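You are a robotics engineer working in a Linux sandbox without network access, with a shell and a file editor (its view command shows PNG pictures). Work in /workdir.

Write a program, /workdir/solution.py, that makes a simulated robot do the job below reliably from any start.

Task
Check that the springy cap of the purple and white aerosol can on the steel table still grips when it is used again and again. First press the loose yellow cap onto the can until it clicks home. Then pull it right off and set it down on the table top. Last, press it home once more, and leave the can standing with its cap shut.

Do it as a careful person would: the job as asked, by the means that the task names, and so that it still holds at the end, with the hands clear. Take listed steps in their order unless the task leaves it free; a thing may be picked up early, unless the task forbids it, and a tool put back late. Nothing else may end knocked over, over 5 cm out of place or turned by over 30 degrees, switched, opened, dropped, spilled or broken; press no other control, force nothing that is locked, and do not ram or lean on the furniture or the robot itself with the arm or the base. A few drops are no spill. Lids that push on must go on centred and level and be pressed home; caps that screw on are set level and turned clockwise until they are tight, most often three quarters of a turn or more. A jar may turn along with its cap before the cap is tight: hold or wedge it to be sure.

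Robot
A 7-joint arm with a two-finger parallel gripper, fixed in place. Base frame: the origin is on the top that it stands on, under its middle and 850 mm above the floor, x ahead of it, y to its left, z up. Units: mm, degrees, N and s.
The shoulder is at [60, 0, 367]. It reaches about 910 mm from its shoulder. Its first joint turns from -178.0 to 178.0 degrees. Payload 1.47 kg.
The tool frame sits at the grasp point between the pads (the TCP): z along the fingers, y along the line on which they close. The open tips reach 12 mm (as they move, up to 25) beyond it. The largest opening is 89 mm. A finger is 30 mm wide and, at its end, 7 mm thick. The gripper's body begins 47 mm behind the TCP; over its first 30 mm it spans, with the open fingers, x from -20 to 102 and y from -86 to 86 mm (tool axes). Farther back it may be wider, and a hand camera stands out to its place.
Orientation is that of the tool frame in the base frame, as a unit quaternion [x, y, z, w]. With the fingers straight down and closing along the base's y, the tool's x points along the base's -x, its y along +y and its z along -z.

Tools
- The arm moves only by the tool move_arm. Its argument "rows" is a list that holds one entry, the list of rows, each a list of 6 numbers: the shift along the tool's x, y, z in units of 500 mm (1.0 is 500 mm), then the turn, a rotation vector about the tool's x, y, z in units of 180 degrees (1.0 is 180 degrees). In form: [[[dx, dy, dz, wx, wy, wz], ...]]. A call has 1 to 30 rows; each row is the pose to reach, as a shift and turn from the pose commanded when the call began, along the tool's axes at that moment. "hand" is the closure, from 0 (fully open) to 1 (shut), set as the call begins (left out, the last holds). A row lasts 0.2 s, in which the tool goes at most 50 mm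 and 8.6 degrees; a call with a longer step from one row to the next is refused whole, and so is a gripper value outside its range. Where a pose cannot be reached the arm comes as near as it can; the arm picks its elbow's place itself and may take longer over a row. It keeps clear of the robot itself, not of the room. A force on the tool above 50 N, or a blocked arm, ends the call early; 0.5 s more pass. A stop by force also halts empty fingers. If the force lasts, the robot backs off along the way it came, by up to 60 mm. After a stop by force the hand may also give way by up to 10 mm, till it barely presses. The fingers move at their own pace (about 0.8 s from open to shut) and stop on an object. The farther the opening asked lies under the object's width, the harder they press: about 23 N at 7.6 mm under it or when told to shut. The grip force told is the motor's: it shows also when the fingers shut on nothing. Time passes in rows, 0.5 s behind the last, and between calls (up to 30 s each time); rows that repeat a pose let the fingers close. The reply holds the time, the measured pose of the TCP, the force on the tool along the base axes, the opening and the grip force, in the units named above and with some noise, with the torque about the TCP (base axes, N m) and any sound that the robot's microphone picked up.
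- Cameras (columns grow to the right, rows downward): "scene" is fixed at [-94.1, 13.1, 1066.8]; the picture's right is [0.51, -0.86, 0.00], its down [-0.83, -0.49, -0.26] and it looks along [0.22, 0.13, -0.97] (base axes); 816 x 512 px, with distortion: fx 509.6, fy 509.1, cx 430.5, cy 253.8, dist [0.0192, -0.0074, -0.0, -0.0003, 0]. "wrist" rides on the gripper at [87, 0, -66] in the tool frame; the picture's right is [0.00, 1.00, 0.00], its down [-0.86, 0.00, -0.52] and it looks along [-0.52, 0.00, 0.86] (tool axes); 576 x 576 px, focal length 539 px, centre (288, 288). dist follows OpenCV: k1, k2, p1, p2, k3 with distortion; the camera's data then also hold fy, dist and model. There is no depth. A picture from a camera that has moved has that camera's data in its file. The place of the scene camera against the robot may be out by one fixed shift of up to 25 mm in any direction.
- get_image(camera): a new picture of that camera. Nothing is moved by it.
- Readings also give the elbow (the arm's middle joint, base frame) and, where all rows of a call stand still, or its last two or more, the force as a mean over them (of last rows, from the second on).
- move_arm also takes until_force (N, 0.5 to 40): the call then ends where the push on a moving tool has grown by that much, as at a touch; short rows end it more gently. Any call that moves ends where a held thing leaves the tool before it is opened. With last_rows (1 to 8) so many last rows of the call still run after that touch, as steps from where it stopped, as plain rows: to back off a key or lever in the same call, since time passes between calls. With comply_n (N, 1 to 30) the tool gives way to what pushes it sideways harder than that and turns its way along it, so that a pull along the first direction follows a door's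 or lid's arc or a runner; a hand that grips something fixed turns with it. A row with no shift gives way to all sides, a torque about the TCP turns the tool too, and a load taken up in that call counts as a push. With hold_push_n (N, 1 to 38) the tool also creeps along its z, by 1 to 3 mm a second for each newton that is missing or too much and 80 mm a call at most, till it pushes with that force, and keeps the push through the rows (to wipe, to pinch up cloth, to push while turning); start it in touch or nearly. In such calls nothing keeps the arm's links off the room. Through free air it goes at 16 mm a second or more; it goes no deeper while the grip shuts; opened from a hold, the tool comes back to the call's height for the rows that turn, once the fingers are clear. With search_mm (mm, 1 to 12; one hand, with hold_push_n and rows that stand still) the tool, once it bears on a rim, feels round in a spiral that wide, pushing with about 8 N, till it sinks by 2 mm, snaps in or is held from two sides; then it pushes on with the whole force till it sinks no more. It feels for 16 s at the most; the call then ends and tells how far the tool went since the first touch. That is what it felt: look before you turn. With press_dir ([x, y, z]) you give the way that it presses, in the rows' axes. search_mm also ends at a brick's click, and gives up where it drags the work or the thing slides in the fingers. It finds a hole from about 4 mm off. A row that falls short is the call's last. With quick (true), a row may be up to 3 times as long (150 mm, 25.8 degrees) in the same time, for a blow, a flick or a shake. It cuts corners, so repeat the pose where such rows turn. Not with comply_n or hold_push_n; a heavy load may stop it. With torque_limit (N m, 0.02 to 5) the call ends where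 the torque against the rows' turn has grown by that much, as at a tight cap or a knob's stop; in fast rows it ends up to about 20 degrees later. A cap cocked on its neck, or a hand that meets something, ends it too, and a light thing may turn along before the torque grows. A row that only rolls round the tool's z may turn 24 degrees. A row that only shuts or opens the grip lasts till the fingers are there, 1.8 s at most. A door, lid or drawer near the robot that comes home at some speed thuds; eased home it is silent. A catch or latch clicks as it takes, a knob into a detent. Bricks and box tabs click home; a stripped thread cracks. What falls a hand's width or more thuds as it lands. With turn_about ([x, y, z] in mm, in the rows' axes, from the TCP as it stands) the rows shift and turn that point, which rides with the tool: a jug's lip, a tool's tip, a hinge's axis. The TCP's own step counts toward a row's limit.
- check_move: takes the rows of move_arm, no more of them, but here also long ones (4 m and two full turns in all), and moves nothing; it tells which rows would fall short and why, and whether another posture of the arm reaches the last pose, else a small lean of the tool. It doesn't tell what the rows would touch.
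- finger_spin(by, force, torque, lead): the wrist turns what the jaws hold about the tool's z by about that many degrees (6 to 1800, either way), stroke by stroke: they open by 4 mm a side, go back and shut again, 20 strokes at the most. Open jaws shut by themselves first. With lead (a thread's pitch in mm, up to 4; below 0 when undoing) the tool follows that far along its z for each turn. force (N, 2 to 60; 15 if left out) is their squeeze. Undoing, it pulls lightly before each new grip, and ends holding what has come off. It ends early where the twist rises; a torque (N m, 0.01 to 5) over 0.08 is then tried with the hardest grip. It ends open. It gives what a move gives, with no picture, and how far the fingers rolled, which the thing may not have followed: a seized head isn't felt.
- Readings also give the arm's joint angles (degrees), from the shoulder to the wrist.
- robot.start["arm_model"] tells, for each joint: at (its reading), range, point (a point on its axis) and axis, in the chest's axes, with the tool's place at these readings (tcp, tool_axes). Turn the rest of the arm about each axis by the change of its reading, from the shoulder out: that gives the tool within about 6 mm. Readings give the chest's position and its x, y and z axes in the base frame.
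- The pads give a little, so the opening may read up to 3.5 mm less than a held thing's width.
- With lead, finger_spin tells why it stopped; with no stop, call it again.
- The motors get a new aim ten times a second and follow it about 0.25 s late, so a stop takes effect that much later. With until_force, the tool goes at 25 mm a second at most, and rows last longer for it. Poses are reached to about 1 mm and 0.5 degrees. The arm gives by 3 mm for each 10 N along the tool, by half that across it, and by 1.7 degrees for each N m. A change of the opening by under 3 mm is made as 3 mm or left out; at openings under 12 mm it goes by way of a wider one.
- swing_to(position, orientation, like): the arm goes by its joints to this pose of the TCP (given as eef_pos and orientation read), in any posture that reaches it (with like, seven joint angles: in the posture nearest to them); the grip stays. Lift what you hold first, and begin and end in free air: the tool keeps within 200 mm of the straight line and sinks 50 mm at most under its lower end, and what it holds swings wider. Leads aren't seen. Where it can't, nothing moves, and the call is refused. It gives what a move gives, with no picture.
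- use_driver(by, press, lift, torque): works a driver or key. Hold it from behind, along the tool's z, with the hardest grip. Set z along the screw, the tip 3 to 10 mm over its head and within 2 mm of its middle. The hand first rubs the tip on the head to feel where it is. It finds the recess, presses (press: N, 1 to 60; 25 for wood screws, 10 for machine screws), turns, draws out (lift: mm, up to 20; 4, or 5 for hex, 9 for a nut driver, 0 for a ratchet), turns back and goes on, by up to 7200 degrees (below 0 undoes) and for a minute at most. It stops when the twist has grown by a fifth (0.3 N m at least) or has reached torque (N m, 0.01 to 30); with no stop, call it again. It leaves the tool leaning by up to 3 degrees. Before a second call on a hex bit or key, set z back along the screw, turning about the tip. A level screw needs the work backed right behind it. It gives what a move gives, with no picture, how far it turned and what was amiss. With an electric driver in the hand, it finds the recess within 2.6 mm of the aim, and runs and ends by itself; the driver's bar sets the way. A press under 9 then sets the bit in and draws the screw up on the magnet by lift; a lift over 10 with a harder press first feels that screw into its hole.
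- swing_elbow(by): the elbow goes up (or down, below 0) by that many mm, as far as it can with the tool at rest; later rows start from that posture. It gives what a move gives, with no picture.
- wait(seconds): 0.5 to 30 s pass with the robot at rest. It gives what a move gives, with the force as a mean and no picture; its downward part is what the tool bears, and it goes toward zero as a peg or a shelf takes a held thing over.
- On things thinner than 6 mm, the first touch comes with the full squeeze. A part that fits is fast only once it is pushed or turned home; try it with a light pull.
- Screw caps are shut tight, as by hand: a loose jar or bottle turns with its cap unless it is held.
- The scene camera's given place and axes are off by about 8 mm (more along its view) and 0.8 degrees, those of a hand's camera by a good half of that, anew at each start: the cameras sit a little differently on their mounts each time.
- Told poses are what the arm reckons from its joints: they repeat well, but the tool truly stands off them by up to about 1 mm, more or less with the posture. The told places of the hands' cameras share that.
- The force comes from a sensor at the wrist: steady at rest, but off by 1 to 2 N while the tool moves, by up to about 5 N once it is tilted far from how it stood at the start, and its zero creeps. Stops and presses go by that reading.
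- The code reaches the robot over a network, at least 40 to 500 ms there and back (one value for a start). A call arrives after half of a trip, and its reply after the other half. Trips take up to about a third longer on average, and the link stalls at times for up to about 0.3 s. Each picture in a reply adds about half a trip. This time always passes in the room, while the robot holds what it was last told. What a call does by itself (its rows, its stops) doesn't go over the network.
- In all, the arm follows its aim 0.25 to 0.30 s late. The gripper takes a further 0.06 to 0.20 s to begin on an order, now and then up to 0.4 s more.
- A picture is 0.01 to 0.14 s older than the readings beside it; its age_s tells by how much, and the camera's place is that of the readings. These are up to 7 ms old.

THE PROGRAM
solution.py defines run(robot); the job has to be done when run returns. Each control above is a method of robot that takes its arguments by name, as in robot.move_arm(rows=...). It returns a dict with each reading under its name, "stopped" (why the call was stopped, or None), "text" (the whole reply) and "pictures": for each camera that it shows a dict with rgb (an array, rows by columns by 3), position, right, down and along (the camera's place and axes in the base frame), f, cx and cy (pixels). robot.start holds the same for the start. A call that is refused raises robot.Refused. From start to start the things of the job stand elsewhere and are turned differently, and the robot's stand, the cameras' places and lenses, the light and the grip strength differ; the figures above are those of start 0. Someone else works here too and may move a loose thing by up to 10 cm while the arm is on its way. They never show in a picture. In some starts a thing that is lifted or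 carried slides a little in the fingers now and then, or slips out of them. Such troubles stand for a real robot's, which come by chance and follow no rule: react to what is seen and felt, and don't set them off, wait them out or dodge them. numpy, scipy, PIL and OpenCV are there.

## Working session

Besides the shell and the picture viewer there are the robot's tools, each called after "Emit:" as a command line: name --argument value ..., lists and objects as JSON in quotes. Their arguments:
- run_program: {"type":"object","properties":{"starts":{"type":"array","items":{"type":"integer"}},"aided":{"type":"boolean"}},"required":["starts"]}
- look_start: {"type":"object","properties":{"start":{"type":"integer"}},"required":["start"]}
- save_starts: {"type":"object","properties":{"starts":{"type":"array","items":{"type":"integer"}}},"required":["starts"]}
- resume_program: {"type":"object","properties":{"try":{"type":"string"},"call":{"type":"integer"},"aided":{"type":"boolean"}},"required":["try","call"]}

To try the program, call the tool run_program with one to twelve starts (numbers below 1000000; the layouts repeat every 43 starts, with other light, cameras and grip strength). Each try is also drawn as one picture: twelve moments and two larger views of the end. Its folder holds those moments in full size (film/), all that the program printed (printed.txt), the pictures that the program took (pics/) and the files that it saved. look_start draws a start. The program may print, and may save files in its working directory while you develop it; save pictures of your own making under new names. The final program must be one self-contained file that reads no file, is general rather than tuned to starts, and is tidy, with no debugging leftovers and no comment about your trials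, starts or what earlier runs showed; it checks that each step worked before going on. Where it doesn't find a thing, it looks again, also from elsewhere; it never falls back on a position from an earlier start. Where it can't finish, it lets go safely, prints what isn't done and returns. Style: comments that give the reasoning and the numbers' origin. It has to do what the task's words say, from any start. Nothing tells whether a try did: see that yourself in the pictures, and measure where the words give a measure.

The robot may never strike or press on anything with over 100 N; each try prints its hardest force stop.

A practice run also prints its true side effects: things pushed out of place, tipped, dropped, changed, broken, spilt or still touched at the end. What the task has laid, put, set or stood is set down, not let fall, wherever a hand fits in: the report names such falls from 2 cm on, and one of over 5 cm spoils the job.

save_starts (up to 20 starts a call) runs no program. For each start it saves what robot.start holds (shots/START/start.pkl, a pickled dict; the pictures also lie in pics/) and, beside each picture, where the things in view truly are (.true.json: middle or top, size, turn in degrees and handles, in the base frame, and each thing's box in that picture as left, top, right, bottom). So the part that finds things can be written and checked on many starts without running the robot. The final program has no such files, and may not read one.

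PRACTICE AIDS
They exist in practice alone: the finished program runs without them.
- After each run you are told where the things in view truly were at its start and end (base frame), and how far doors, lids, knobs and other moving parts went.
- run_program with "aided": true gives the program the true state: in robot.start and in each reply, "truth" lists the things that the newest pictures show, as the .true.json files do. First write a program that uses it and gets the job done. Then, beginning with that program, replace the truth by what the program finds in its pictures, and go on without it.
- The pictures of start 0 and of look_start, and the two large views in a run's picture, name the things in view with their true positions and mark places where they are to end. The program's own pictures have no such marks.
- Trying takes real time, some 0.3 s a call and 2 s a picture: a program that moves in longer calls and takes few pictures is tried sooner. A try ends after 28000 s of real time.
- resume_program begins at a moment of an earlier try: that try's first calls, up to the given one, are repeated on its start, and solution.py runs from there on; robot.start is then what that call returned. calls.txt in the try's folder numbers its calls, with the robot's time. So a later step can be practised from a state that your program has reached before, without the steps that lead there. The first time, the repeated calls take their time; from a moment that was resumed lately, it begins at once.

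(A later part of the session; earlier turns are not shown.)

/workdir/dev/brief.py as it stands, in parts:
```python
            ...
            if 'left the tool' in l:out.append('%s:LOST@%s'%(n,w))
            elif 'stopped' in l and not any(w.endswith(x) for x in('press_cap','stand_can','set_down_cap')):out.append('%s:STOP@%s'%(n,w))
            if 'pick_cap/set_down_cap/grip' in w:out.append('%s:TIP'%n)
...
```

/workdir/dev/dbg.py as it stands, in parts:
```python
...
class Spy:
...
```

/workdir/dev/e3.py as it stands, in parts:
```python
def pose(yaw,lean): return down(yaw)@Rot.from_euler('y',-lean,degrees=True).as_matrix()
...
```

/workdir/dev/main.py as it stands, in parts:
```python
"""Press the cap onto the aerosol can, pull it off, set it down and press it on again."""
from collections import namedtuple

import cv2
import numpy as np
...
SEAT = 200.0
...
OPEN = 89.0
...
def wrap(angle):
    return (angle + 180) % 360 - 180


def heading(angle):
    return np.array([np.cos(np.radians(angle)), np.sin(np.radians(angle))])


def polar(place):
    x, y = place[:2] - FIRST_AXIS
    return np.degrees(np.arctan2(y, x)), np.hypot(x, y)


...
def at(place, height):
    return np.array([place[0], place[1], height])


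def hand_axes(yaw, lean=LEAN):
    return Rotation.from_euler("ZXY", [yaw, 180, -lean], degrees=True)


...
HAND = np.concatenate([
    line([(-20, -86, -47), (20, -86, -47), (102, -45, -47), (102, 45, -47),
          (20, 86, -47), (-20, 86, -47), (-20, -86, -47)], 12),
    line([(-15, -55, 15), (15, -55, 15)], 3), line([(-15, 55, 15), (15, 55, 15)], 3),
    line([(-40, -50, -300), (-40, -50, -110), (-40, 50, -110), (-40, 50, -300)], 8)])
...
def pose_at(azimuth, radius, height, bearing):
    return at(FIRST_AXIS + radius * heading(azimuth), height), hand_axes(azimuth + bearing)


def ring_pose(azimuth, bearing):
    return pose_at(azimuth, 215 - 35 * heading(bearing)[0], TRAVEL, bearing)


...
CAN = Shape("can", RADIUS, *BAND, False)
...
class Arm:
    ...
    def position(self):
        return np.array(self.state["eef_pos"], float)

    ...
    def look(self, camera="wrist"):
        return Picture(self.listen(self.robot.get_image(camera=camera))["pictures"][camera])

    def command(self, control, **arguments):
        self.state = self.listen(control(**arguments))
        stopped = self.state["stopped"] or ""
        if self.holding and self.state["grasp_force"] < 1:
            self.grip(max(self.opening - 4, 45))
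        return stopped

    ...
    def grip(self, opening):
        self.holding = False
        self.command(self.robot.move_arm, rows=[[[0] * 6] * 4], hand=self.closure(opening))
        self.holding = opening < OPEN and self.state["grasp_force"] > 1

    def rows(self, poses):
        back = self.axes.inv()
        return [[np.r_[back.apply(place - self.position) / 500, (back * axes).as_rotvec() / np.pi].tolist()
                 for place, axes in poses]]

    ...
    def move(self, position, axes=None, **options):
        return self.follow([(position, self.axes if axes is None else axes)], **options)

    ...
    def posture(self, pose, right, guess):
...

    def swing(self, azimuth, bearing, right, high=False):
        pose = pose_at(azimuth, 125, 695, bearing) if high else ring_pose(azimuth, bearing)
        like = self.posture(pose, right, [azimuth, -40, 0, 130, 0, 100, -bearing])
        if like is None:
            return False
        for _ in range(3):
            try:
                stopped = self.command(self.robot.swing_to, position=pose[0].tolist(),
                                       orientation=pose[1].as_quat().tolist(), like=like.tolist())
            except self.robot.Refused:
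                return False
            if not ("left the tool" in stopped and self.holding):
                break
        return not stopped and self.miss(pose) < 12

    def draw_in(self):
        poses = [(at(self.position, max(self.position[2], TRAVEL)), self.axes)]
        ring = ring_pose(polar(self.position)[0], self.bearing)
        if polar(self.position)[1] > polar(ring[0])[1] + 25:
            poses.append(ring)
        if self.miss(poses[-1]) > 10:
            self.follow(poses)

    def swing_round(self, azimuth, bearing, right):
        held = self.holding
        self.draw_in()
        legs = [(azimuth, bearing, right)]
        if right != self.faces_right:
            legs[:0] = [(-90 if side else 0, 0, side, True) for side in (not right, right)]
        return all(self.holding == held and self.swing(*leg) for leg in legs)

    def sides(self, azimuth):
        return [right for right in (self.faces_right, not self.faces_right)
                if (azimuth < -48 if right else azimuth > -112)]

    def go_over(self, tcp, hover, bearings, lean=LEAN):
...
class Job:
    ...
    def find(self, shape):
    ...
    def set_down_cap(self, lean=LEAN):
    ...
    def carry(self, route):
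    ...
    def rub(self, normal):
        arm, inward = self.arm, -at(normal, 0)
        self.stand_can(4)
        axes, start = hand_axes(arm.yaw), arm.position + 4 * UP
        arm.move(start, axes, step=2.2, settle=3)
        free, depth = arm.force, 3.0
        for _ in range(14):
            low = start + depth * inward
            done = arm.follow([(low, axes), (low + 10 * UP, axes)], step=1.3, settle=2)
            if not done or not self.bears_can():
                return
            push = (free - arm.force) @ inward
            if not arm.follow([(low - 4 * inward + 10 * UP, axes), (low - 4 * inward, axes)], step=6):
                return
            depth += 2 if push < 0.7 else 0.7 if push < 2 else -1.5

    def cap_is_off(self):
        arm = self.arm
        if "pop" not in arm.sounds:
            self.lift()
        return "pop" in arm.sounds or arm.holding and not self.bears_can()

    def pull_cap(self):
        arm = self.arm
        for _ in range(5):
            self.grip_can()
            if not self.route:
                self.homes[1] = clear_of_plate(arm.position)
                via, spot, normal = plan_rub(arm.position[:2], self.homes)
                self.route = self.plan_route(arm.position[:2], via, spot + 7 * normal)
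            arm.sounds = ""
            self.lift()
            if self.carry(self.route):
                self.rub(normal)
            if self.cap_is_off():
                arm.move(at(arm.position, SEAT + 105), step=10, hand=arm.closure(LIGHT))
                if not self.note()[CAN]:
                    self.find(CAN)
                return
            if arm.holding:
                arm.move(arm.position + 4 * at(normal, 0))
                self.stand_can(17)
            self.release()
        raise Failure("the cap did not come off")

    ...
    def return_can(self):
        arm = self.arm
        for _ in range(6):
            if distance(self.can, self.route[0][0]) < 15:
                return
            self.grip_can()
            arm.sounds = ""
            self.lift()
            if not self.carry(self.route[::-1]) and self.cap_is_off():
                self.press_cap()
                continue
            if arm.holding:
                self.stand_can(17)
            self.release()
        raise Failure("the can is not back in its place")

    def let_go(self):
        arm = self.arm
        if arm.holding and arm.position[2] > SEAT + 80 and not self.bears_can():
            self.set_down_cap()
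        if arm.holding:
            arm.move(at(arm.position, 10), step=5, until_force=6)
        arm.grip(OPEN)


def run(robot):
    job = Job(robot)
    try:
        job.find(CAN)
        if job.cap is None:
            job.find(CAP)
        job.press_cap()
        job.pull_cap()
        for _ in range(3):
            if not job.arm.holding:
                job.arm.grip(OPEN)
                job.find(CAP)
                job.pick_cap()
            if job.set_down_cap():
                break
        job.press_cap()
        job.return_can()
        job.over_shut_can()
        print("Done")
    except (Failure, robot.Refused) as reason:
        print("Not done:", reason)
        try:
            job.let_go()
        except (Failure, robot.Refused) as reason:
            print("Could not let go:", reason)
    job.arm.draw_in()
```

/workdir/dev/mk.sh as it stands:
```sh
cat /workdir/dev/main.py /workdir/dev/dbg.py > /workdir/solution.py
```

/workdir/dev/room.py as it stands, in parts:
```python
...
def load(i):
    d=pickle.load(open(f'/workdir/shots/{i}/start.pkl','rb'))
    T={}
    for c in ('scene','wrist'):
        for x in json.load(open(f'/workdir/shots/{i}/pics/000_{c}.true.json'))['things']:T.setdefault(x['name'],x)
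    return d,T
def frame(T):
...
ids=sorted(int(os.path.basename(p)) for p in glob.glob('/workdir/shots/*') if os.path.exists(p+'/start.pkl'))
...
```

View /workdir/dev/m.jpg

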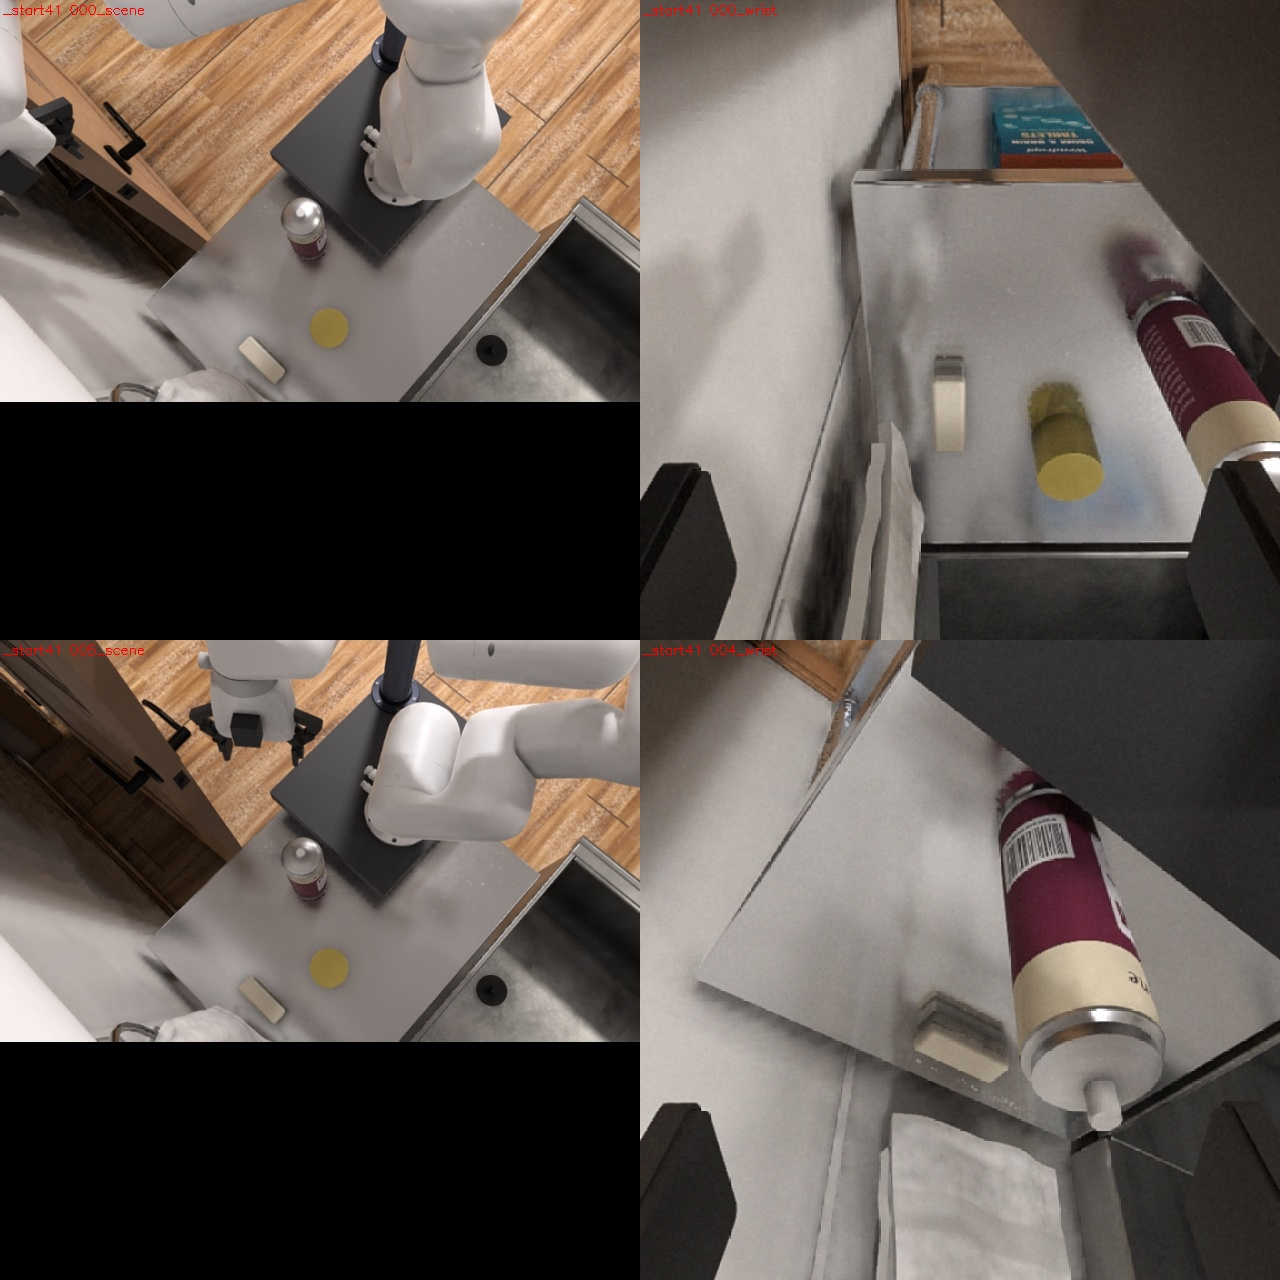

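```bash
cd /workdir/dev; cat > t13.py <<'E'
from room import load,frame,ids,proj
from main import *
np.set_printoptions(precision=0,suppress=True,linewidth=200)
def boxgap(P,lo,hi):
    b=np.maximum(np.array(lo)-P,P-np.array(hi));return (np.linalg.norm(np.maximum(b,0),axis=1)+np.minimum(b.max(1),0)).min()
for i in ids[:42]:
    d,T=load(i);o,R,a=frame(T);f=lambda p:(np.array(p)[...,:2]-o)@R
    lv=T.get('lever of the door to the golf den');p=np.array(d['eef_pos']);ax=Rotation.from_quat(d['orientation'])
    yaw=np.degrees(np.arctan2(ax.apply([0,1,0])[0],-ax.apply([0,1,0])[1]));az,r=polar(p);b=wrap(yaw-az)
    H=f(ax.apply(HAND)+p)
    print('%2d'%i,'a%4.0f'%a,'base',p,'az %4.0f r %3.0f b %4.0f'%(az,r,b),'room',f(p),'xmax %.0f ymax %.0f'%tuple(H.max(0)),'J1',f([60,0]),'lev',lv and f(lv['pivot']),'q',np.array(d['joint angles'])[:3])
E
python3 t13.py
```

```text
 0 a -45 base [392. 131. 452.] az   22 r 357 b  159 room [334. 140.] xmax 410 ymax 215 J1 [ 193. -188.] lev [480.  68.] q [ 61. -28. -30.]
 1 a-135 base [ 347. -196.  468.] az  -34 r 348 b -146 room [ -6. 104.] xmax 98 ymax 179 J1 [  58. -238.] lev None q [-42. -25.   6.]
 2 a -45 base [150.  24. 188.] az   15 r  93 b    3 room [ 239. -157.] xmax 333 ymax -37 J1 [ 192. -238.] lev [479.  68.] q [  9. -58.   6.]
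 3 a -45 base [238. 214. 370.] az   50 r 279 b  130 room [118.  40.] xmax 193 ymax 115 J1 [ 143. -238.] lev None q [ 41. -40.   7.]
 4 a-135 base [ 366. -141.  381.] az  -25 r 337 b -155 room [-58.  78.] xmax 46 ymax 153 J1 [  58. -238.] lev None q [-32. -28.   6.]
 5 a -90 base [340. 194. 425.] az   35 r 341 b  145 room [-94.  60.] xmax -8 ymax 100 J1 [ 100. -220.] lev None q [ 54. -28. -15.]
 6 a -45 base [147. 284. 462.] az   73 r 297 b  107 room [53. 75.] xmax 128 ymax 150 J1 [ 193. -187.] lev None q [ 64. -35.   6.]
 7 a -45 base [237. 312. 435.] az   60 r 358 b  120 room [ 97. 108.] xmax 172 ymax 183 J1 [ 192. -238.] lev None q [ 52. -24.   6.]
 8 a-180 base [ 100. -344.  427.] az  -83 r 346 b  -97 room [-0. 64.] xmax 102 ymax 150 J1 [  40. -280.] lev None q [-90. -26.   6.]
 9 a -45 base [101. 387. 471.] az   84 r 389 b   96 room [-101.   65.] xmax -26 ymax 140 J1 [ 143. -238.] lev None q [ 77. -17.   6.]
10 a-180 base [ 276. -293.  416.] az  -54 r 364 b -126 room [-176.   13.] xmax -74 ymax 99 J1 [  40. -280.] lev None q [-59. -22.   4.]
11 a -45 base [390. 102. 372.] az   17 r 345 b  163 room [304.  68.] xmax 379 ymax 143 J1 [ 143. -237.] lev [480.  68.] q [ 85. -47. -50.]
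12 a -90 base [ 371. -174.  383.] az  -29 r 356 b -151 room [274. 141.] xmax 360 ymax 181 J1 [ 100. -170.] lev [480.  68.] q [-40. -24.   9.]
13 a -90 base [ 394. -306.  440.] az  -42 r 453 b -138 room [306. 114.] xmax 392 ymax 154 J1 [  -0. -220.] lev [480.  67.] q [-29.  -5. -13.]
14 a -90 base [382. -88. 403.] az  -15 r 334 b -165 room [ 88. 102.] xmax 174 ymax 142 J1 [  -0. -220.] lev None q [-33. -30.  14.]
15 a 180 base [  61. -315.  341.] az  -90 r 315 b  -90 room [89. 85.] xmax 191 ymax 171 J1 [  90. -230.] lev None q [-96. -32.   5.]
16 a -90 base [ 420. -193.  387.] az  -28 r 409 b -152 room [243. 140.] xmax 329 ymax 180 J1 [  50. -220.] lev [480.  67.] q [-49. -14.  19.]
17 a -45 base [383.  89. 378.] az   15 r 335 b  165 room [308.  54.] xmax 383 ymax 129 J1 [ 143. -237.] lev [480.  68.] q [ 76. -44. -45.]
18 a -90 base [ 127. -431.  444.] az  -81 r 436 b  -99 room [ 431. -153.] xmax 517 ymax -113 J1 [  -0. -220.] lev [480.  67.] q [-83.  -8.   2.]
19 a -45 base [315. 232. 461.] az   42 r 345 b  138 room [159. 108.] xmax 234 ymax 183 J1 [ 143. -237.] lev None q [ 44. -25.  -2.]
20 a -45 base [392.  -3. 396.] az   -1 r 332 b -180 room [380.  -5.] xmax 455 ymax 70 J1 [ 142. -238.] lev [480.  67.] q [ 81. -62. -50.]
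21 a-135 base [ -98. -453.  408.] az -109 r 479 b  -71 room [389. -29.] xmax 493 ymax 46 J1 [ -42. -238.] lev [480.  67.] q [-109.   -0.    0.]
22 a -90 base [320.  11. 465.] az    2 r 260 b  178 room [89. 90.] xmax 175 ymax 130 J1 [ 100. -170.] lev None q [ 57. -53. -30.]
23 a-135 base [ 226. -227.  438.] az  -54 r 281 b -126 room [ 1. 40.] xmax 105 ymax 115 J1 [ -42. -238.] lev None q [-62. -39.   6.]
24 a-135 base [ 308. -242.  463.] az  -44 r 347 b -135 room [-47. 109.] xmax 57 ymax 184 J1 [ -42. -238.] lev None q [-34. -25.  -8.]
25 a -90 base [357. 276. 420.] az   43 r 405 b  137 room [-176.   77.] xmax -90 ymax 117 J1 [ 100. -220.] lev None q [ 37. -14.   5.]
26 a -45 base [175. 268. 390.] az   67 r 292 b  113 room [-17.  33.] xmax 58 ymax 108 J1 [  92. -238.] lev None q [ 59. -37.   6.]
27 a -45 base [185. 345. 430.] az   70 r 367 b  110 room [-64.  95.] xmax 11 ymax 170 J1 [  92. -238.] lev None q [ 63. -22.   6.]
28 a -45 base [124. 343. 469.] az   79 r 349 b  101 room [-5. 50.] xmax 70 ymax 125 J1 [ 192. -238.] lev None q [ 70. -25.   7.]
29 a -90 base [ 415. -242.  382.] az  -34 r 430 b -146 room [242. 135.] xmax 328 ymax 175 J1 [  -0. -220.] lev [480.  67.] q [-46.  -9.  10.]
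30 a -90 base [320.  11. 464.] az    2 r 260 b  178 room [89. 90.] xmax 175 ymax 131 J1 [ 100. -170.] lev None q [ 57. -53. -30.]
31 a -45 base [336. 201. 380.] az   36 r 341 b  144 room [245. 100.] xmax 320 ymax 174 J1 [ 192. -238.] lev [479.  68.] q [ 52. -28. -13.]
32 a-135 base [  19. -320.  428.] az  -97 r 322 b  -83 room [312. -40.] xmax 416 ymax 35 J1 [  57. -237.] lev [479.  67.] q [-104.  -31.    5.]
33 a -45 base [439.  69. 401.] az   10 r 386 b  170 room [362.  80.] xmax 438 ymax 155 J1 [ 143. -237.] lev [480.  68.] q [ 86. -41. -56.]
34 a-135 base [394. -36. 415.] az   -6 r 336 b -174 room [-153.   24.] xmax -49 ymax 99 J1 [  58. -238.] lev None q [ 70. -54. -48.]
35 a-135 base [ 305. -245.  367.] az  -45 r 346 b -135 room [107. 109.] xmax 211 ymax 184 J1 [ 107. -238.] lev None q [-51. -26.   5.]
36 a -90 base [389.  46. 440.] az    8 r 332 b  172 room [-46. 109.] xmax 40 ymax 149 J1 [  -0. -220.] lev None q [ 77. -48. -44.]
37 a -90 base [ 437. -152.  361.] az  -22 r 406 b -158 room [202. 157.] xmax 288 ymax 197 J1 [  50. -220.] lev [480.  67.] q [-46. -14.  21.]
38 a-135 base [ 160. -398.  456.] az  -76 r 410 b -104 room [168. 114.] xmax 272 ymax 189 J1 [ -42. -238.] lev None q [-80. -13.   4.]
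40 a -90 base [313.  70. 465.] az   16 r 263 b  164 room [30. 83.] xmax 116 ymax 123 J1 [ 100. -170.] lev None q [ 66. -50. -28.]
41 a-180 base [-200. -389.  419.] az -124 r 468 b  -56 room [350. 109.] xmax 452 ymax 195 J1 [  90. -280.] lev [480.  68.] q [-126.   -2.    2.]
42 a-135 base [  49. -389.  391.] az  -92 r 389 b  -88 room [342.  80.] xmax 446 ymax 155 J1 [  59. -187.] lev [481.  68.] q [-96. -17.   4.]
```

```bash
cd /workdir; cat runs/048_start12/calls.txt | head -5; cat > solution.py <<'E'
E
cat dev/main.py dev/dbg.py > solution.py; cat >> solution.py <<'E'
def run(robot):
    r = Spy(robot); arm = Arm(r); arm.draw_in(); print(arm.state['joint angles'])
    def sw(az, rad, z, b, like, lean=12):
        p, a = pose_at(az, rad, z, b); a = hand_axes(az + b, lean)
        print('try', az, rad, z, b, lean, robot.check_move(rows=arm.rows([(p, a)]))['text'][:200])
        try:
            arm.command(r.swing_to, position=p.tolist(), orientation=a.as_quat().tolist(), like=like); return True
        except robot.Refused as e: print(e)
    L = [-90, -26, 0, 71, 0, 148, 0]
    sw(-90, 125, 695, 0, L)
    sw(-90, 150, 660, 0, L)
    sw(-90, 180, 640, 0, L)
    sw(-90, 125, 695, 0, L)
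    arm.look('scene')
    sw(0, 125, 695, 0, [0, *L[1:]])
    sw(-90, 125, 695, 0, L)
E
```

```text
1 0.3 s get_image
2 3.5 s move_arm
3 4.4 s get_image
4 6.8 s swing_to
5 7.2 s get_image
```

Emit:
run_program --starts '[12]' --aided true

```text
start 12: the program ran to its end; ended at 16 s after 14 calls; force stops 0; side effects: none; picture: runs/049_start12/film.png
truly, at the start (base frame, mm): aerosol can middle [366.0, -81.0, 115.0], turned 130.0 degrees; white hand towel middle [398.0, 108.0, 272.0], its own corners [[397.0, 198.0, 73.0], [406.0, 13.0, 75.0], [408.0, 10.0, 107.0], [407.0, 198.0, 107.0]], 5% lying open; lever of the door to the golf den middle [296.0, -405.0, 92.0], turned to -0.0 degrees (shut 0.0, open 40.0); nail brush middle [350.0, 50.0, 15.0], turned -90.0 degrees
truly, at the end (base frame, mm): aerosol can middle [366.0, -81.0, 115.0], turned 130.0 degrees
truly, parts that move: lever of the door to the golf den turns from 0 (shut) to 40 (open) degrees: -0 at the start, -0 to -0 on the way, -0 at the end
1 t3 draw_in [ 274.5 -119.7  319.2] F [ 0.  -0.3  0. ] w 88.8 g 0.0   
[-76.2, -68.3, 30.3, 161.0, 39.3, 80.5, 111.8]
try -90 125 695 0 12 every row is in reach
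2 sw REFUSED swing_to it found no way there; nothing moved [-90 -26   0  71   0 148   0]
it found no way there; nothing moved
try -90 150 660 0 12 every row is in reach
3 t8 sw/swing_to [  59.8 -150.   660. ] F [ 0.4  0.2 -0.3] w 88.8 g 0.1 [-91 -30   0  82   0 139  -1]  
try -90 180 640 0 12 every row is in reach
4 t9 sw/swing_to [  60.1 -180.6  640.2] F [ 0.2  0.2 -0.2] w 88.8 g 0.0 [-88 -28  -1  86   0 134   1]  
try -90 125 695 0 12 every row is in reach
5 sw REFUSED swing_to it found no way there; nothing moved [-90 -26   0  71   0 148   0]
it found no way there; nothing moved
6  PIC scene [('aer', [366.0, -81.0, 115.0], 0)]
try 0 125 695 0 12 every row is in reach
7 t14 sw/swing_to [185.1   0.2 695.4] F [0.5 0.3 0. ] w 88.8 g 0.0 [  0 -26   0  70   0 148   0]  
try -90 125 695 0 12 every row is in reach
8 sw REFUSED swing_to it found no way there; nothing moved [-90 -26   0  71   0 148   0]
it found no way there; nothing moved
```

```bash
cd /workdir; cat dev/main.py dev/dbg.py > solution.py; cat >> solution.py <<'E'
def run(robot):
    r = Spy(robot); arm = Arm(r)
    def sw(p, yaw, like=None, lean=0):
        a = hand_axes(yaw, lean); print('try', p, yaw)
        try:
            arm.command(r.swing_to, position=list(p), orientation=a.as_quat().tolist(), **({'like': like} if like else {})); return True
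        except robot.Refused as e: print(e)
    print(arm.swing(20, 90, False))
    sw((366., -220., 200.), 180)
    sw((366., 0., 320.), 180)
    sw((330., -81., 300.), 180)
    sw((330., -81., 200.), 180)
E
```

```text
(no output)
```

Emit:
run_program --starts '[12]' --aided true

```text
start 12: the program ran to its end; ended at 15 s after 5 calls; force stops 3, the hardest at 64 N; side effects: none; picture: runs/050_start12/film.png
truly, at the start (base frame, mm): aerosol can middle [366.0, -81.0, 115.0], turned 130.0 degrees; white hand towel middle [398.0, 108.0, 272.0], its own corners [[397.0, 198.0, 73.0], [406.0, 13.0, 75.0], [408.0, 10.0, 107.0], [407.0, 198.0, 107.0]], 5% lying open; lever of the door to the golf den middle [296.0, -405.0, 92.0], turned to -0.0 degrees (shut 0.0, open 40.0); nail brush middle [350.0, 50.0, 15.0], turned -90.0 degrees
truly, at the end (base frame, mm): aerosol can middle [366.0, -81.0, 115.0], turned 130.0 degrees; white hand towel middle [399.0, 109.0, 273.0], its own corners [[389.0, 212.0, 74.0], [381.0, 28.0, 67.0], [411.0, -4.0, 119.0], [404.0, 184.0, 106.0]], 5% lying open; nail brush middle [350.0, 50.0, 15.0], turned -90.0 degrees; lid middle [230.0, 100.0, 30.0], turned -90.0 degrees; lever of the door to the golf den middle [296.0, -405.0, 92.0], turned to -0.0 degrees (shut 0.0, open 40.0)
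truly, parts that move: lever of the door to the golf den turns from 0 (shut) to 40 (open) degrees: -0 at the start, -0 to -0 on the way, -0 at the end
1 t4 /swing_to [320.8   3.6 352.7] F [ 0.8 -0.3 -0.3] w 88.8 g 0.0 [  6 -43   0 148  -6  76   2] the force on the tool passed its limit at 64 N (the readings are 
False
try (366.0, -220.0, 200.0) 180
2 t6 sw/swing_to [350.5 -38.3 328.6] F [ 0.5 -0.1  0.1] w 88.8 g 0.1 [-17 -36  14 148  -2  68  32] the force on the tool passed its limit at 50 N (the readings are 
try (366.0, 0.0, 320.0) 180
3 t8 sw/swing_to [345.5 -44.6 335.1] F [-0.5 -0.4 -0.6] w 88.8 g 0.0 [ -7 -41  -2 151  -2  66 -12] the force on the tool passed its limit at 61 N (the readings are 
try (330.0, -81.0, 300.0) 180
4 t13 sw/swing_to [329.8 -80.8 300. ] F [0.1 0.4 0.1] w 88.8 g 0.0 [-27 -38  10 154   7  63 157]  
try (330.0, -81.0, 200.0) 180
5 t15 sw/swing_to [329.9 -81.  200.2] F [0.4 0.2 0. ] w 88.8 g 0.0 [-53 -31  40 163  28  46 143]
```

```bash
cd /workdir/dev; cat > ed.py <<'E'
class Ed:
    def __init__(s,f='/workdir/dev/main.py'):s.f=f;s.s=open(f).read()
    def rep(s,a,b,n=1):
        assert s.s.count(a)==n,(s.s.count(a),a);s.s=s.s.replace(a,b)
    def cut(s,a,b,new):
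        assert s.s.count(a)==1,(s.s.count(a),a)
        i=s.s.index(a);j=s.s.index(b,i);s.s=s.s[:i]+new+s.s[j:]
    def save(s):open(s.f,'w').write(s.s)
E
python3 - <<'E'
from ed import Ed
e=Ed()
e.cut("    def swing(self","        if like is None",'''    def swing(self, pose, bearing, right):
        like = self.posture(pose, right, [polar(pose[0])[0], -40, 0, 130, 0, 100, -bearing])
''')
e.cut("        legs = [(azimuth, bearing, right)]","    def sides(",'''        if right != self.faces_right:
            for side in (not right, right):
                if not any(self.swing(pose_at(-90 * side, radius, height, 0), 0, side)
                           for radius, height in ((125, 695), (150, 660))):
                    return False
        return self.holding == held and self.swing(ring_pose(azimuth, bearing), bearing, right)

''')
e.rep("    def draw_in(self):",'''    def leave_start(self):
        if abs(self.bearing) < 80 and polar(self.position)[1] > 350:
            self.move(self.position - at(60 * heading(self.yaw), 0), step=15)

    def draw_in(self):''')
e.rep("        job.find(CAN)\n        if job.cap is None","        job.arm.leave_start()\n        job.find(CAN)\n        if job.cap is None")
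e.cut("    def cap_is_off","    def pull_cap","")
e.rep("            depth += 2 if push < 0.7 else 0.7 if push < 2 else -1.5\n","            depth += 2 if push < 0.7 else 0.7 if push < 2 else -1.5\n        arm.move(start, step=4)\n")
e.rep("            if self.cap_is_off():\n",'            if "pop" in arm.sounds:\n')
e.rep("                arm.move(arm.position + 4 * at(normal, 0))\n","")
e.rep("            if not self.carry(self.route[::-1]) and self.cap_is_off():",'            if not self.carry(self.route[::-1]) and "pop" in arm.sounds:')
e.cut("    def let_go(self)","def run(",'''    def let_go(self):
        if self.arm.holding:
            self.arm.move(at(self.arm.position, 10), step=5, until_force=6)
        self.arm.grip(OPEN)

    def give_up(self):
        with suppress(Failure):
            if self.arm.holding and self.homes and self.arm.position[2] > SEAT + 80:
                self.set_down_cap()
        self.let_go()


''')
e.cut("        try:\n            job.let_go()","    job.arm.draw_in()","        job.give_up()\n")
e.rep("from collections import namedtuple\n","from collections import namedtuple\nfrom contextlib import suppress\n")
e.save()
b=Ed('/workdir/dev/brief.py');b.rep("'set_down_cap')):out","'lower_cap')):out");b.save()
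E
sh mk.sh
```

```text
(no output)
```

Emit:
run_program --starts '[41,12,27,0,2,4,5,6,7,8,9,10]' --aided true

```text
start 41: the program ran to its end; ended at 184 s after 95 calls; force stops 0; side effects: none; picture: runs/051_start41/film.png
truly, at the start (base frame, mm): aerosol can middle [11.0, -189.0, 115.0], turned 131.0 degrees; steel side table top [97.0, -170.0, 0.0], turned -180.0 degrees; lever of the door to the golf den middle [-355.0, -346.0, 92.0], turned to -0.0 degrees (shut 0.0, open 40.0); white hand towel middle [158.0, -448.0, 272.0], its own corners [[248.0, -447.0, 73.0], [64.0, -456.0, 75.0], [60.0, -458.0, 107.0], [249.0, -457.0, 107.0]], 5% lying open
truly, at the end (base frame, mm): aerosol can middle [11.0, -189.0, 115.0], turned 132.0 degrees; steel side table top [97.0, -170.0, 0.0], turned -180.0 degrees; lid middle [11.0, -189.0, 230.0], turned -27.0 degrees; white hand towel middle [158.0, -448.0, 272.0], its own corners [[248.0, -447.0, 73.0], [64.0, -456.0, 75.0], [60.0, -458.0, 107.0], [249.0, -457.0, 107.0]], 5% lying open; nail brush middle [100.0, -400.0, 15.0], turned -180.0 degrees
truly, parts that move: lever of the door to the golf den turns from 0 (shut) to 40 (open) degrees: -0 at the start, -0 to -0 on the way, -0 at the end
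9  251.1] F [ 0.2 -0.1 -0.5] w 64.3 g 16.5   
78 press_cap/line_up PIC wrist [('aer', [8.0, -166.0, 115.0], 0), ('lid', [9.0, -164.0, 248.0], 0)]
     held [   9.3 -162.   220.5] [-0.1  0.2] sup [1.  0.8 0.  0.8]
     can [   9.4 -163.1    3.6] [-0.3 -0.1] sup [0.1 0.9 0.8 0.8 1.  0.8 0.5 0.7]
     diff [ 0.9  1.4 16.9]
79 t157 press_cap/line_up [   9.  -162.7  252.1] F [ 0.6 -0.6 -0.2] w 64.3 g 16.6   
80 press_cap/line_up PIC wrist [('aer', [8.0, -166.0, 115.0], 0), ('lid', [8.0, -165.0, 249.0], 0)]
     held [   8.8 -162.6  221.4] [-0.1  0.3] sup [1.  0.8 0.  0.8]
     can [   9.6 -163.1    3.4] [-0.3 -0.1] sup [0.2 1.  0.8 0.9 1.  0.9 0.2 0.8]
     diff [ 0.1  0.7 17.9]
81 t162 press_cap [   8.7 -163.6  233.3] F [0.2 0.3 0.1] w 64.3 g 27.3  stopped in row 15: the force on the tool changed by as much as w ['heard: snap']
82 t163 press_cap/release/grip [   9.4 -163.   233.1] F [ 0.2 -0.1 -0.2] w 88.3 g 0.1   
83 t165 press_cap/release [   9.2 -162.7  295.1] F [ 0.3 -0.5 -0.1] w 88.3 g 0.0   
84 return_can/grip_can/over_shut_can PIC wrist [('aer', [8.0, -165.0, 115.0], 0), ('lid', [8.0, -165.0, 230.0], 0)]
     can [   9.7 -163.1    3.7] [-0.3 -0.1] sup [0.  0.8 0.8 0.8 1.  1.  0.6 0.7]
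     seated [   8.8 -162.7  201.4] [-0.4 -0.6] sup [0.5 1.  0.9 1. ]
     diff [ 0.2  0.7 -2.3]
85 t166 return_can/grip_can [   8.8 -163.1  289.6] F [ 0.1 -0.5  0.4] w 88.3 g 0.1   
86 t170 return_can/grip_can [   8.2 -163.2  233.7] F [ 0.4 -0.2 -0.1] w 88.3 g 0.2   
87 t172 return_can/grip_can/grip [   8.2 -163.3  233.8] F [ 0.9 -0.3  0.1] w 64.3 g 25.1   
88 t174 return_can/lift [   8.7 -163.6  243.1] F [ 0.2 -0.4 -5.1] w 64.3 g 24.7   
89 t175 return_can/carry [   7.9 -168.9  243.5] F [ 0.2 -0.1 -5.1] w 64.3 g 24.9   
90 t176 return_can/carry [  11.7 -186.5  242.9] F [ 0.2  0.1 -5.2] w 64.3 g 24.8   
91 t179 return_can/stand_can [  10.4 -187.6  233.8] F [ 0.6  0.  -2.6] w 64.3 g 25.4  stopped in row 10: the force on the tool changed by as much as w 
92 t181 return_can/release/grip [  10.2 -186.8  233.6] F [ 0.1 -0.3 -0.5] w 88.3 g 0.2   
93 t183 return_can/release [  10.7 -185.9  295.2] F [ 0.3 -0.7  0.1] w 88.3 g 0.1   
94 over_shut_can PIC wrist [('aer', [11.0, -189.0, 115.0], 0), ('lid', [11.0, -189.0, 230.0], 0)]
     can [  12.4 -185.9    3.4] [-0.3 -0.1] sup [0.  0.9 0.8 0.6 1.  0.9 0.6 0.9]
     seated [  11.5 -185.7  201.1] [-0.4 -0.6] sup [0.5 1.  0.9 1. ]
     diff [ 0.2  0.7 -2.2]
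Done
95 t184 draw_in [  10.6 -186.1  320.2] F [ 0.6  0.1 -0.1] w 88.3 g 0.2

start 12: the program ran to its end; ended at 275 s after 145 calls; force stops 0; side effects: paper holder roll was changed; picture: runs/051_start12/film.png
truly, at the start (base frame, mm): aerosol can middle [366.0, -81.0, 115.0], turned 130.0 degrees; white hand towel middle [398.0, 108.0, 272.0], its own corners [[397.0, 198.0, 73.0], [406.0, 13.0, 75.0], [408.0, 10.0, 107.0], [407.0, 198.0, 107.0]], 5% lying open; lever of the door to the golf den middle [296.0, -405.0, 92.0], turned to -0.0 degrees (shut 0.0, open 40.0); nail brush middle [350.0, 50.0, 15.0], turned -90.0 degrees
truly, at the end (base frame, mm): aerosol can middle [366.0, -78.0, 115.0], turned 127.0 degrees; lid middle [366.0, -78.0, 230.0], turned 36.0 degrees; white hand towel middle [398.0, 108.0, 272.0], its own corners [[397.0, 198.0, 73.0], [405.0, 13.0, 75.0], [407.0, 10.0, 107.0], [407.0, 198.0, 107.0]], 5% lying open; nail brush middle [350.0, 50.0, 15.0], turned -90.0 degrees
truly, parts that move: lever of the door to the golf den turns from 0 (shut) to 40 (open) degrees: -0 at the start, -0 to -0 on the way, -0 at the end
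4  0.5 -4.8] w 64.5 g 25.2   
119 t237 return_can/carry [192.7 -98.1 242.4] F [ 0.4  0.1 -4.6] w 64.5 g 24.9   
120 t238 return_can/carry [201.5 -94.  243.1] F [ 0.5  0.2 -5. ] w 64.5 g 25.2   
121 t240 return_can/carry [209.1 -91.3 242.8] F [ 0.1  0.4 -4.8] w 64.5 g 25.2   
122 t241 return_can/carry [216.3 -89.2 242.6] F [ 0.5 -0.1 -5. ] w 64.5 g 24.9   
123 t243 return_can/carry [225.7 -85.3 242.7] F [ 0.1  0.3 -4.9] w 64.5 g 24.6   
124 t244 return_can/carry [233.2 -82.9 242.8] F [ 0.2  0.1 -4.6] w 64.5 g 25.0   
125 t246 return_can/carry [240.9 -78.8 242.8] F [ 0.2  0.2 -4.6] w 64.5 g 24.8   
126 t247 return_can/carry [249.  -77.  243.5] F [ 0.2 -0.2 -4.7] w 64.5 g 24.9   
127 t248 return_can/carry [257.2 -72.9 242.2] F [ 0.2  0.3 -4.9] w 64.5 g 24.4   
128 t250 return_can/carry [265.4 -70.6 242.9] F [ 0.1  0.  -4.9] w 64.5 g 24.6   
129 t251 return_can/carry [273.  -66.7 243.1] F [ 0.3  0.1 -4.5] w 64.5 g 24.2   
130 t253 return_can/carry [281.4 -64.3 243.5] F [ 0.2  0.1 -4.5] w 64.5 g 25.6   
131 t254 return_can/carry [289.3 -61.2 241.7] F [ 0.3  0.2 -4.8] w 64.5 g 25.0   
132 t255 return_can/carry [297.4 -60.3 243.4] F [ 0.1  0.3 -4.6] w 64.5 g 25.4   
133 t256 return_can/carry [305.8 -63.8 242.2] F [ 0.3  0.  -4.6] w 64.5 g 25.1   
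134 t258 return_can/carry [314.3 -64.5 243.3] F [ 0.5  0.3 -4.4] w 64.5 g 24.6   
135 t259 return_can/carry [322.1 -68.4 243.1] F [ 0.3  0.1 -4.8] w 64.5 g 25.1   
136 t260 return_can/carry [331.  -69.4 242.3] F [ 0.5 -0.3 -4.5] w 64.5 g 25.2   
137 t261 return_can/carry [339.1 -71.3 242.4] F [ 0.3  0.3 -5. ] w 64.5 g 24.9   
138 t263 return_can/carry [347.6 -74.1 242.9] F [ 0.2 -0.2 -4.9] w 64.5 g 24.7   
139 t264 return_can/carry [355.8 -76.2 243.4] F [ 0.2 -0.2 -4.8] w 64.5 g 25.2   
140 t265 return_can/carry [364.1 -78.  242.3] F [ 0.2  0.  -5. ] w 64.5 g 25.1   
141 t268 return_can/stand_can [364.7 -77.7 233.1] F [-0.1  0.6 -2.2] w 64.5 g 24.7  stopped in row 11: the force on the tool changed by as much as w 
142 t270 return_can/release/grip [363.5 -77.6 233.2] F [ 0.2  0.2 -0.3] w 88.4 g 0.0   
143 t272 return_can/release [364.2 -77.6 295. ] F [0.5 0.2 0.4] w 88.4 g 0.1   
144 over_shut_can PIC wrist [('aer', [366.0, -78.0, 115.0], 0), ('lid', [366.0, -78.0, 230.0], 0)]
     can [364.9 -75.2   4.9] [-0.1 -0.1] sup [0.  0.8 0.8 0.7 0.9 0.7 0.6 0.9]
     seated [365.  -75.6 204.1] [-0.7  0.2] sup [0.8 1.  1.  0.9]
     diff [ 0.6 -0.3 -0.8]
Done
145 t275 draw_in [302.2 -61.9 319.7] F [ 0.4 -0.3  0.5] w 88.4 g 0.1

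start 27: the program ran to its end; ended at 191 s after 129 calls; force stops 0; side effects: none; picture: runs/051_start27/film.png
truly, at the start (base frame, mm): aerosol can middle [393.0, 232.0, 115.0], turned 107.0 degrees; white hand towel middle [275.0, 357.0, 272.0], its own corners [[211.0, 421.0, 73.0], [348.0, 296.0, 75.0], [352.0, 296.0, 106.0], [218.0, 429.0, 107.0]], 5% lying open; paper roll of the paper towel holder middle [236.0, 358.0, 826.0], turned to 0.0 degrees (shut 0.0, open 360.0); lid middle [163.0, 233.0, 30.0], turned -45.0 degrees; nail brush middle [283.0, 283.0, 15.0], turned -45.0 degrees
truly, at the end (base frame, mm): aerosol can middle [390.0, 231.0, 115.0], turned 109.0 degrees; lid middle [390.0, 231.0, 230.0], turned 112.0 degrees; white hand towel middle [275.0, 358.0, 272.0], its own corners [[210.0, 421.0, 73.0], [348.0, 298.0, 75.0], [352.0, 297.0, 106.0], [217.0, 429.0, 108.0]], 5% lying open; nail brush middle [283.0, 283.0, 15.0], turned -45.0 degrees
truly, parts that move: paper roll of the paper towel holder turns from 0 (shut) to 360 (open) degrees: 0 at the start, 0 to 0 on the way, 0 at the end
3 -0.7 -3.8] w 64.4 g 18.6   
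103 t163 return_can/carry [198.1 131.2 243.5] F [ 0.6  0.1 -4.1] w 64.4 g 18.9   
104 t164 return_can/carry [208.  131.5 243.2] F [ 0.1 -0.4 -3.9] w 64.4 g 19.4   
105 t165 return_can/carry [218.7 134.4 243.5] F [-0.1 -0.2 -4.2] w 64.4 g 18.9   
106 t166 return_can/carry [229.2 134.5 242.5] F [ 0.  -0.4 -4.4] w 64.4 g 18.9   
107 t167 return_can/carry [239.8 136.  242.7] F [ 0.3 -0.4 -4.8] w 64.4 g 19.0   
108 t168 return_can/carry [250.2 138.2 242.7] F [ 0.1 -0.5 -4.8] w 64.4 g 18.9   
109 t169 return_can/carry [259.2 141.6 243. ] F [ 0.7 -0.5 -5.1] w 64.4 g 19.0   
110 t170 return_can/carry [268.9 147.5 244. ] F [ 0.5 -0.4 -5.4] w 64.4 g 18.5   
111 t171 return_can/carry [277.  152.5 242.4] F [ 0.5 -0.3 -5.4] w 64.4 g 19.2   
112 t172 return_can/carry [285.8 159.8 243.4] F [ 0.4 -0.1 -5.6] w 64.4 g 18.0   
113 t173 return_can/carry [294.1 165.7 242.8] F [ 0.4 -0.7 -5.9] w 64.4 g 19.1   
114 t174 return_can/carry [303.  171.8 243.2] F [ 0.3 -0.5 -6. ] w 64.4 g 19.3   
115 t175 return_can/carry [310.9 177.9 242.5] F [ 0.3 -0.2 -5.9] w 64.4 g 18.8   
116 t176 return_can/carry [320.2 184.  243.3] F [ 0.4 -0.4 -5.7] w 64.4 g 18.9   
117 t177 return_can/carry [328.7 190.1 242.8] F [ 0.4 -0.3 -5.9] w 64.4 g 18.6   
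118 t178 return_can/carry [337.3 195.8 243.1] F [ 0.2  0.2 -6.1] w 64.4 g 18.6   
119 t179 return_can/carry [345.6 201.7 243. ] F [ 0.2 -0.5 -6.5] w 64.4 g 19.0   
120 t180 return_can/carry [354.8 208.7 243.2] F [ 0.3 -0.8 -6.1] w 64.4 g 18.6   
121 t180 return_can/carry [363.2 214.5 243.1] F [ 0.1 -0.3 -6.2] w 64.4 g 19.1   
122 t181 return_can/carry [371.9 219.9 242.6] F [ 0.2 -0.2 -6.3] w 64.4 g 19.3   
123 t182 return_can/carry [380.  227.6 243.6] F [ 0.  -0.4 -6.3] w 64.4 g 19.0   
124 t183 return_can/carry [388.7 232.  242.4] F [ 0.1 -0.2 -6.4] w 64.4 g 19.5   
125 t186 return_can/stand_can [389.1 232.9 233.9] F [ 0.7 -0.3 -4.1] w 64.4 g 19.1  stopped in row 11: the force on the tool changed by as much as w 
126 t187 return_can/release/grip [388.4 232.  233.8] F [ 0.3 -0.3 -1.7] w 88.8 g 0.1   
127 t189 return_can/release [388.8 232.1 295.4] F [-0.1 -0.7 -1.4] w 88.8 g 0.0   
128 over_shut_can PIC wrist [('aer', [390.0, 231.0, 115.0], 0), ('lid', [390.0, 231.0, 230.0], 0)]
     can [386.3 233.    4.5] [-0.6 -0. ] sup [0.  0.9 0.8 0.5 0.9 0.8 0.8 0.8]
     seated [384.1 233.1 204.6] [-1.4 -0.5] sup [0.6 1.  0.9 1. ]
     diff [0.1 0.2 0.1]
Done
129 t191 draw_in [264.3 144.3 320. ] F [ 0.1 -0.2 -1.2] w 88.8 g 0.0

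start 0: the program ran to its end; ended at 182 s after 100 calls; force stops 0; side effects: none; picture: runs/051_start0/film.png
truly, at the start (base frame, mm): aerosol can middle [201.0, 187.0, 115.0], turned -8.0 degrees; white hand towel middle [170.0, 393.0, 272.0], its own corners [[105.0, 456.0, 73.0], [242.0, 331.0, 75.0], [246.0, 331.0, 107.0], [112.0, 464.0, 107.0]], 5% lying open; lever of the door to the golf den middle [460.0, -42.0, 92.0], turned to -0.0 degrees (shut 0.0, open 40.0)
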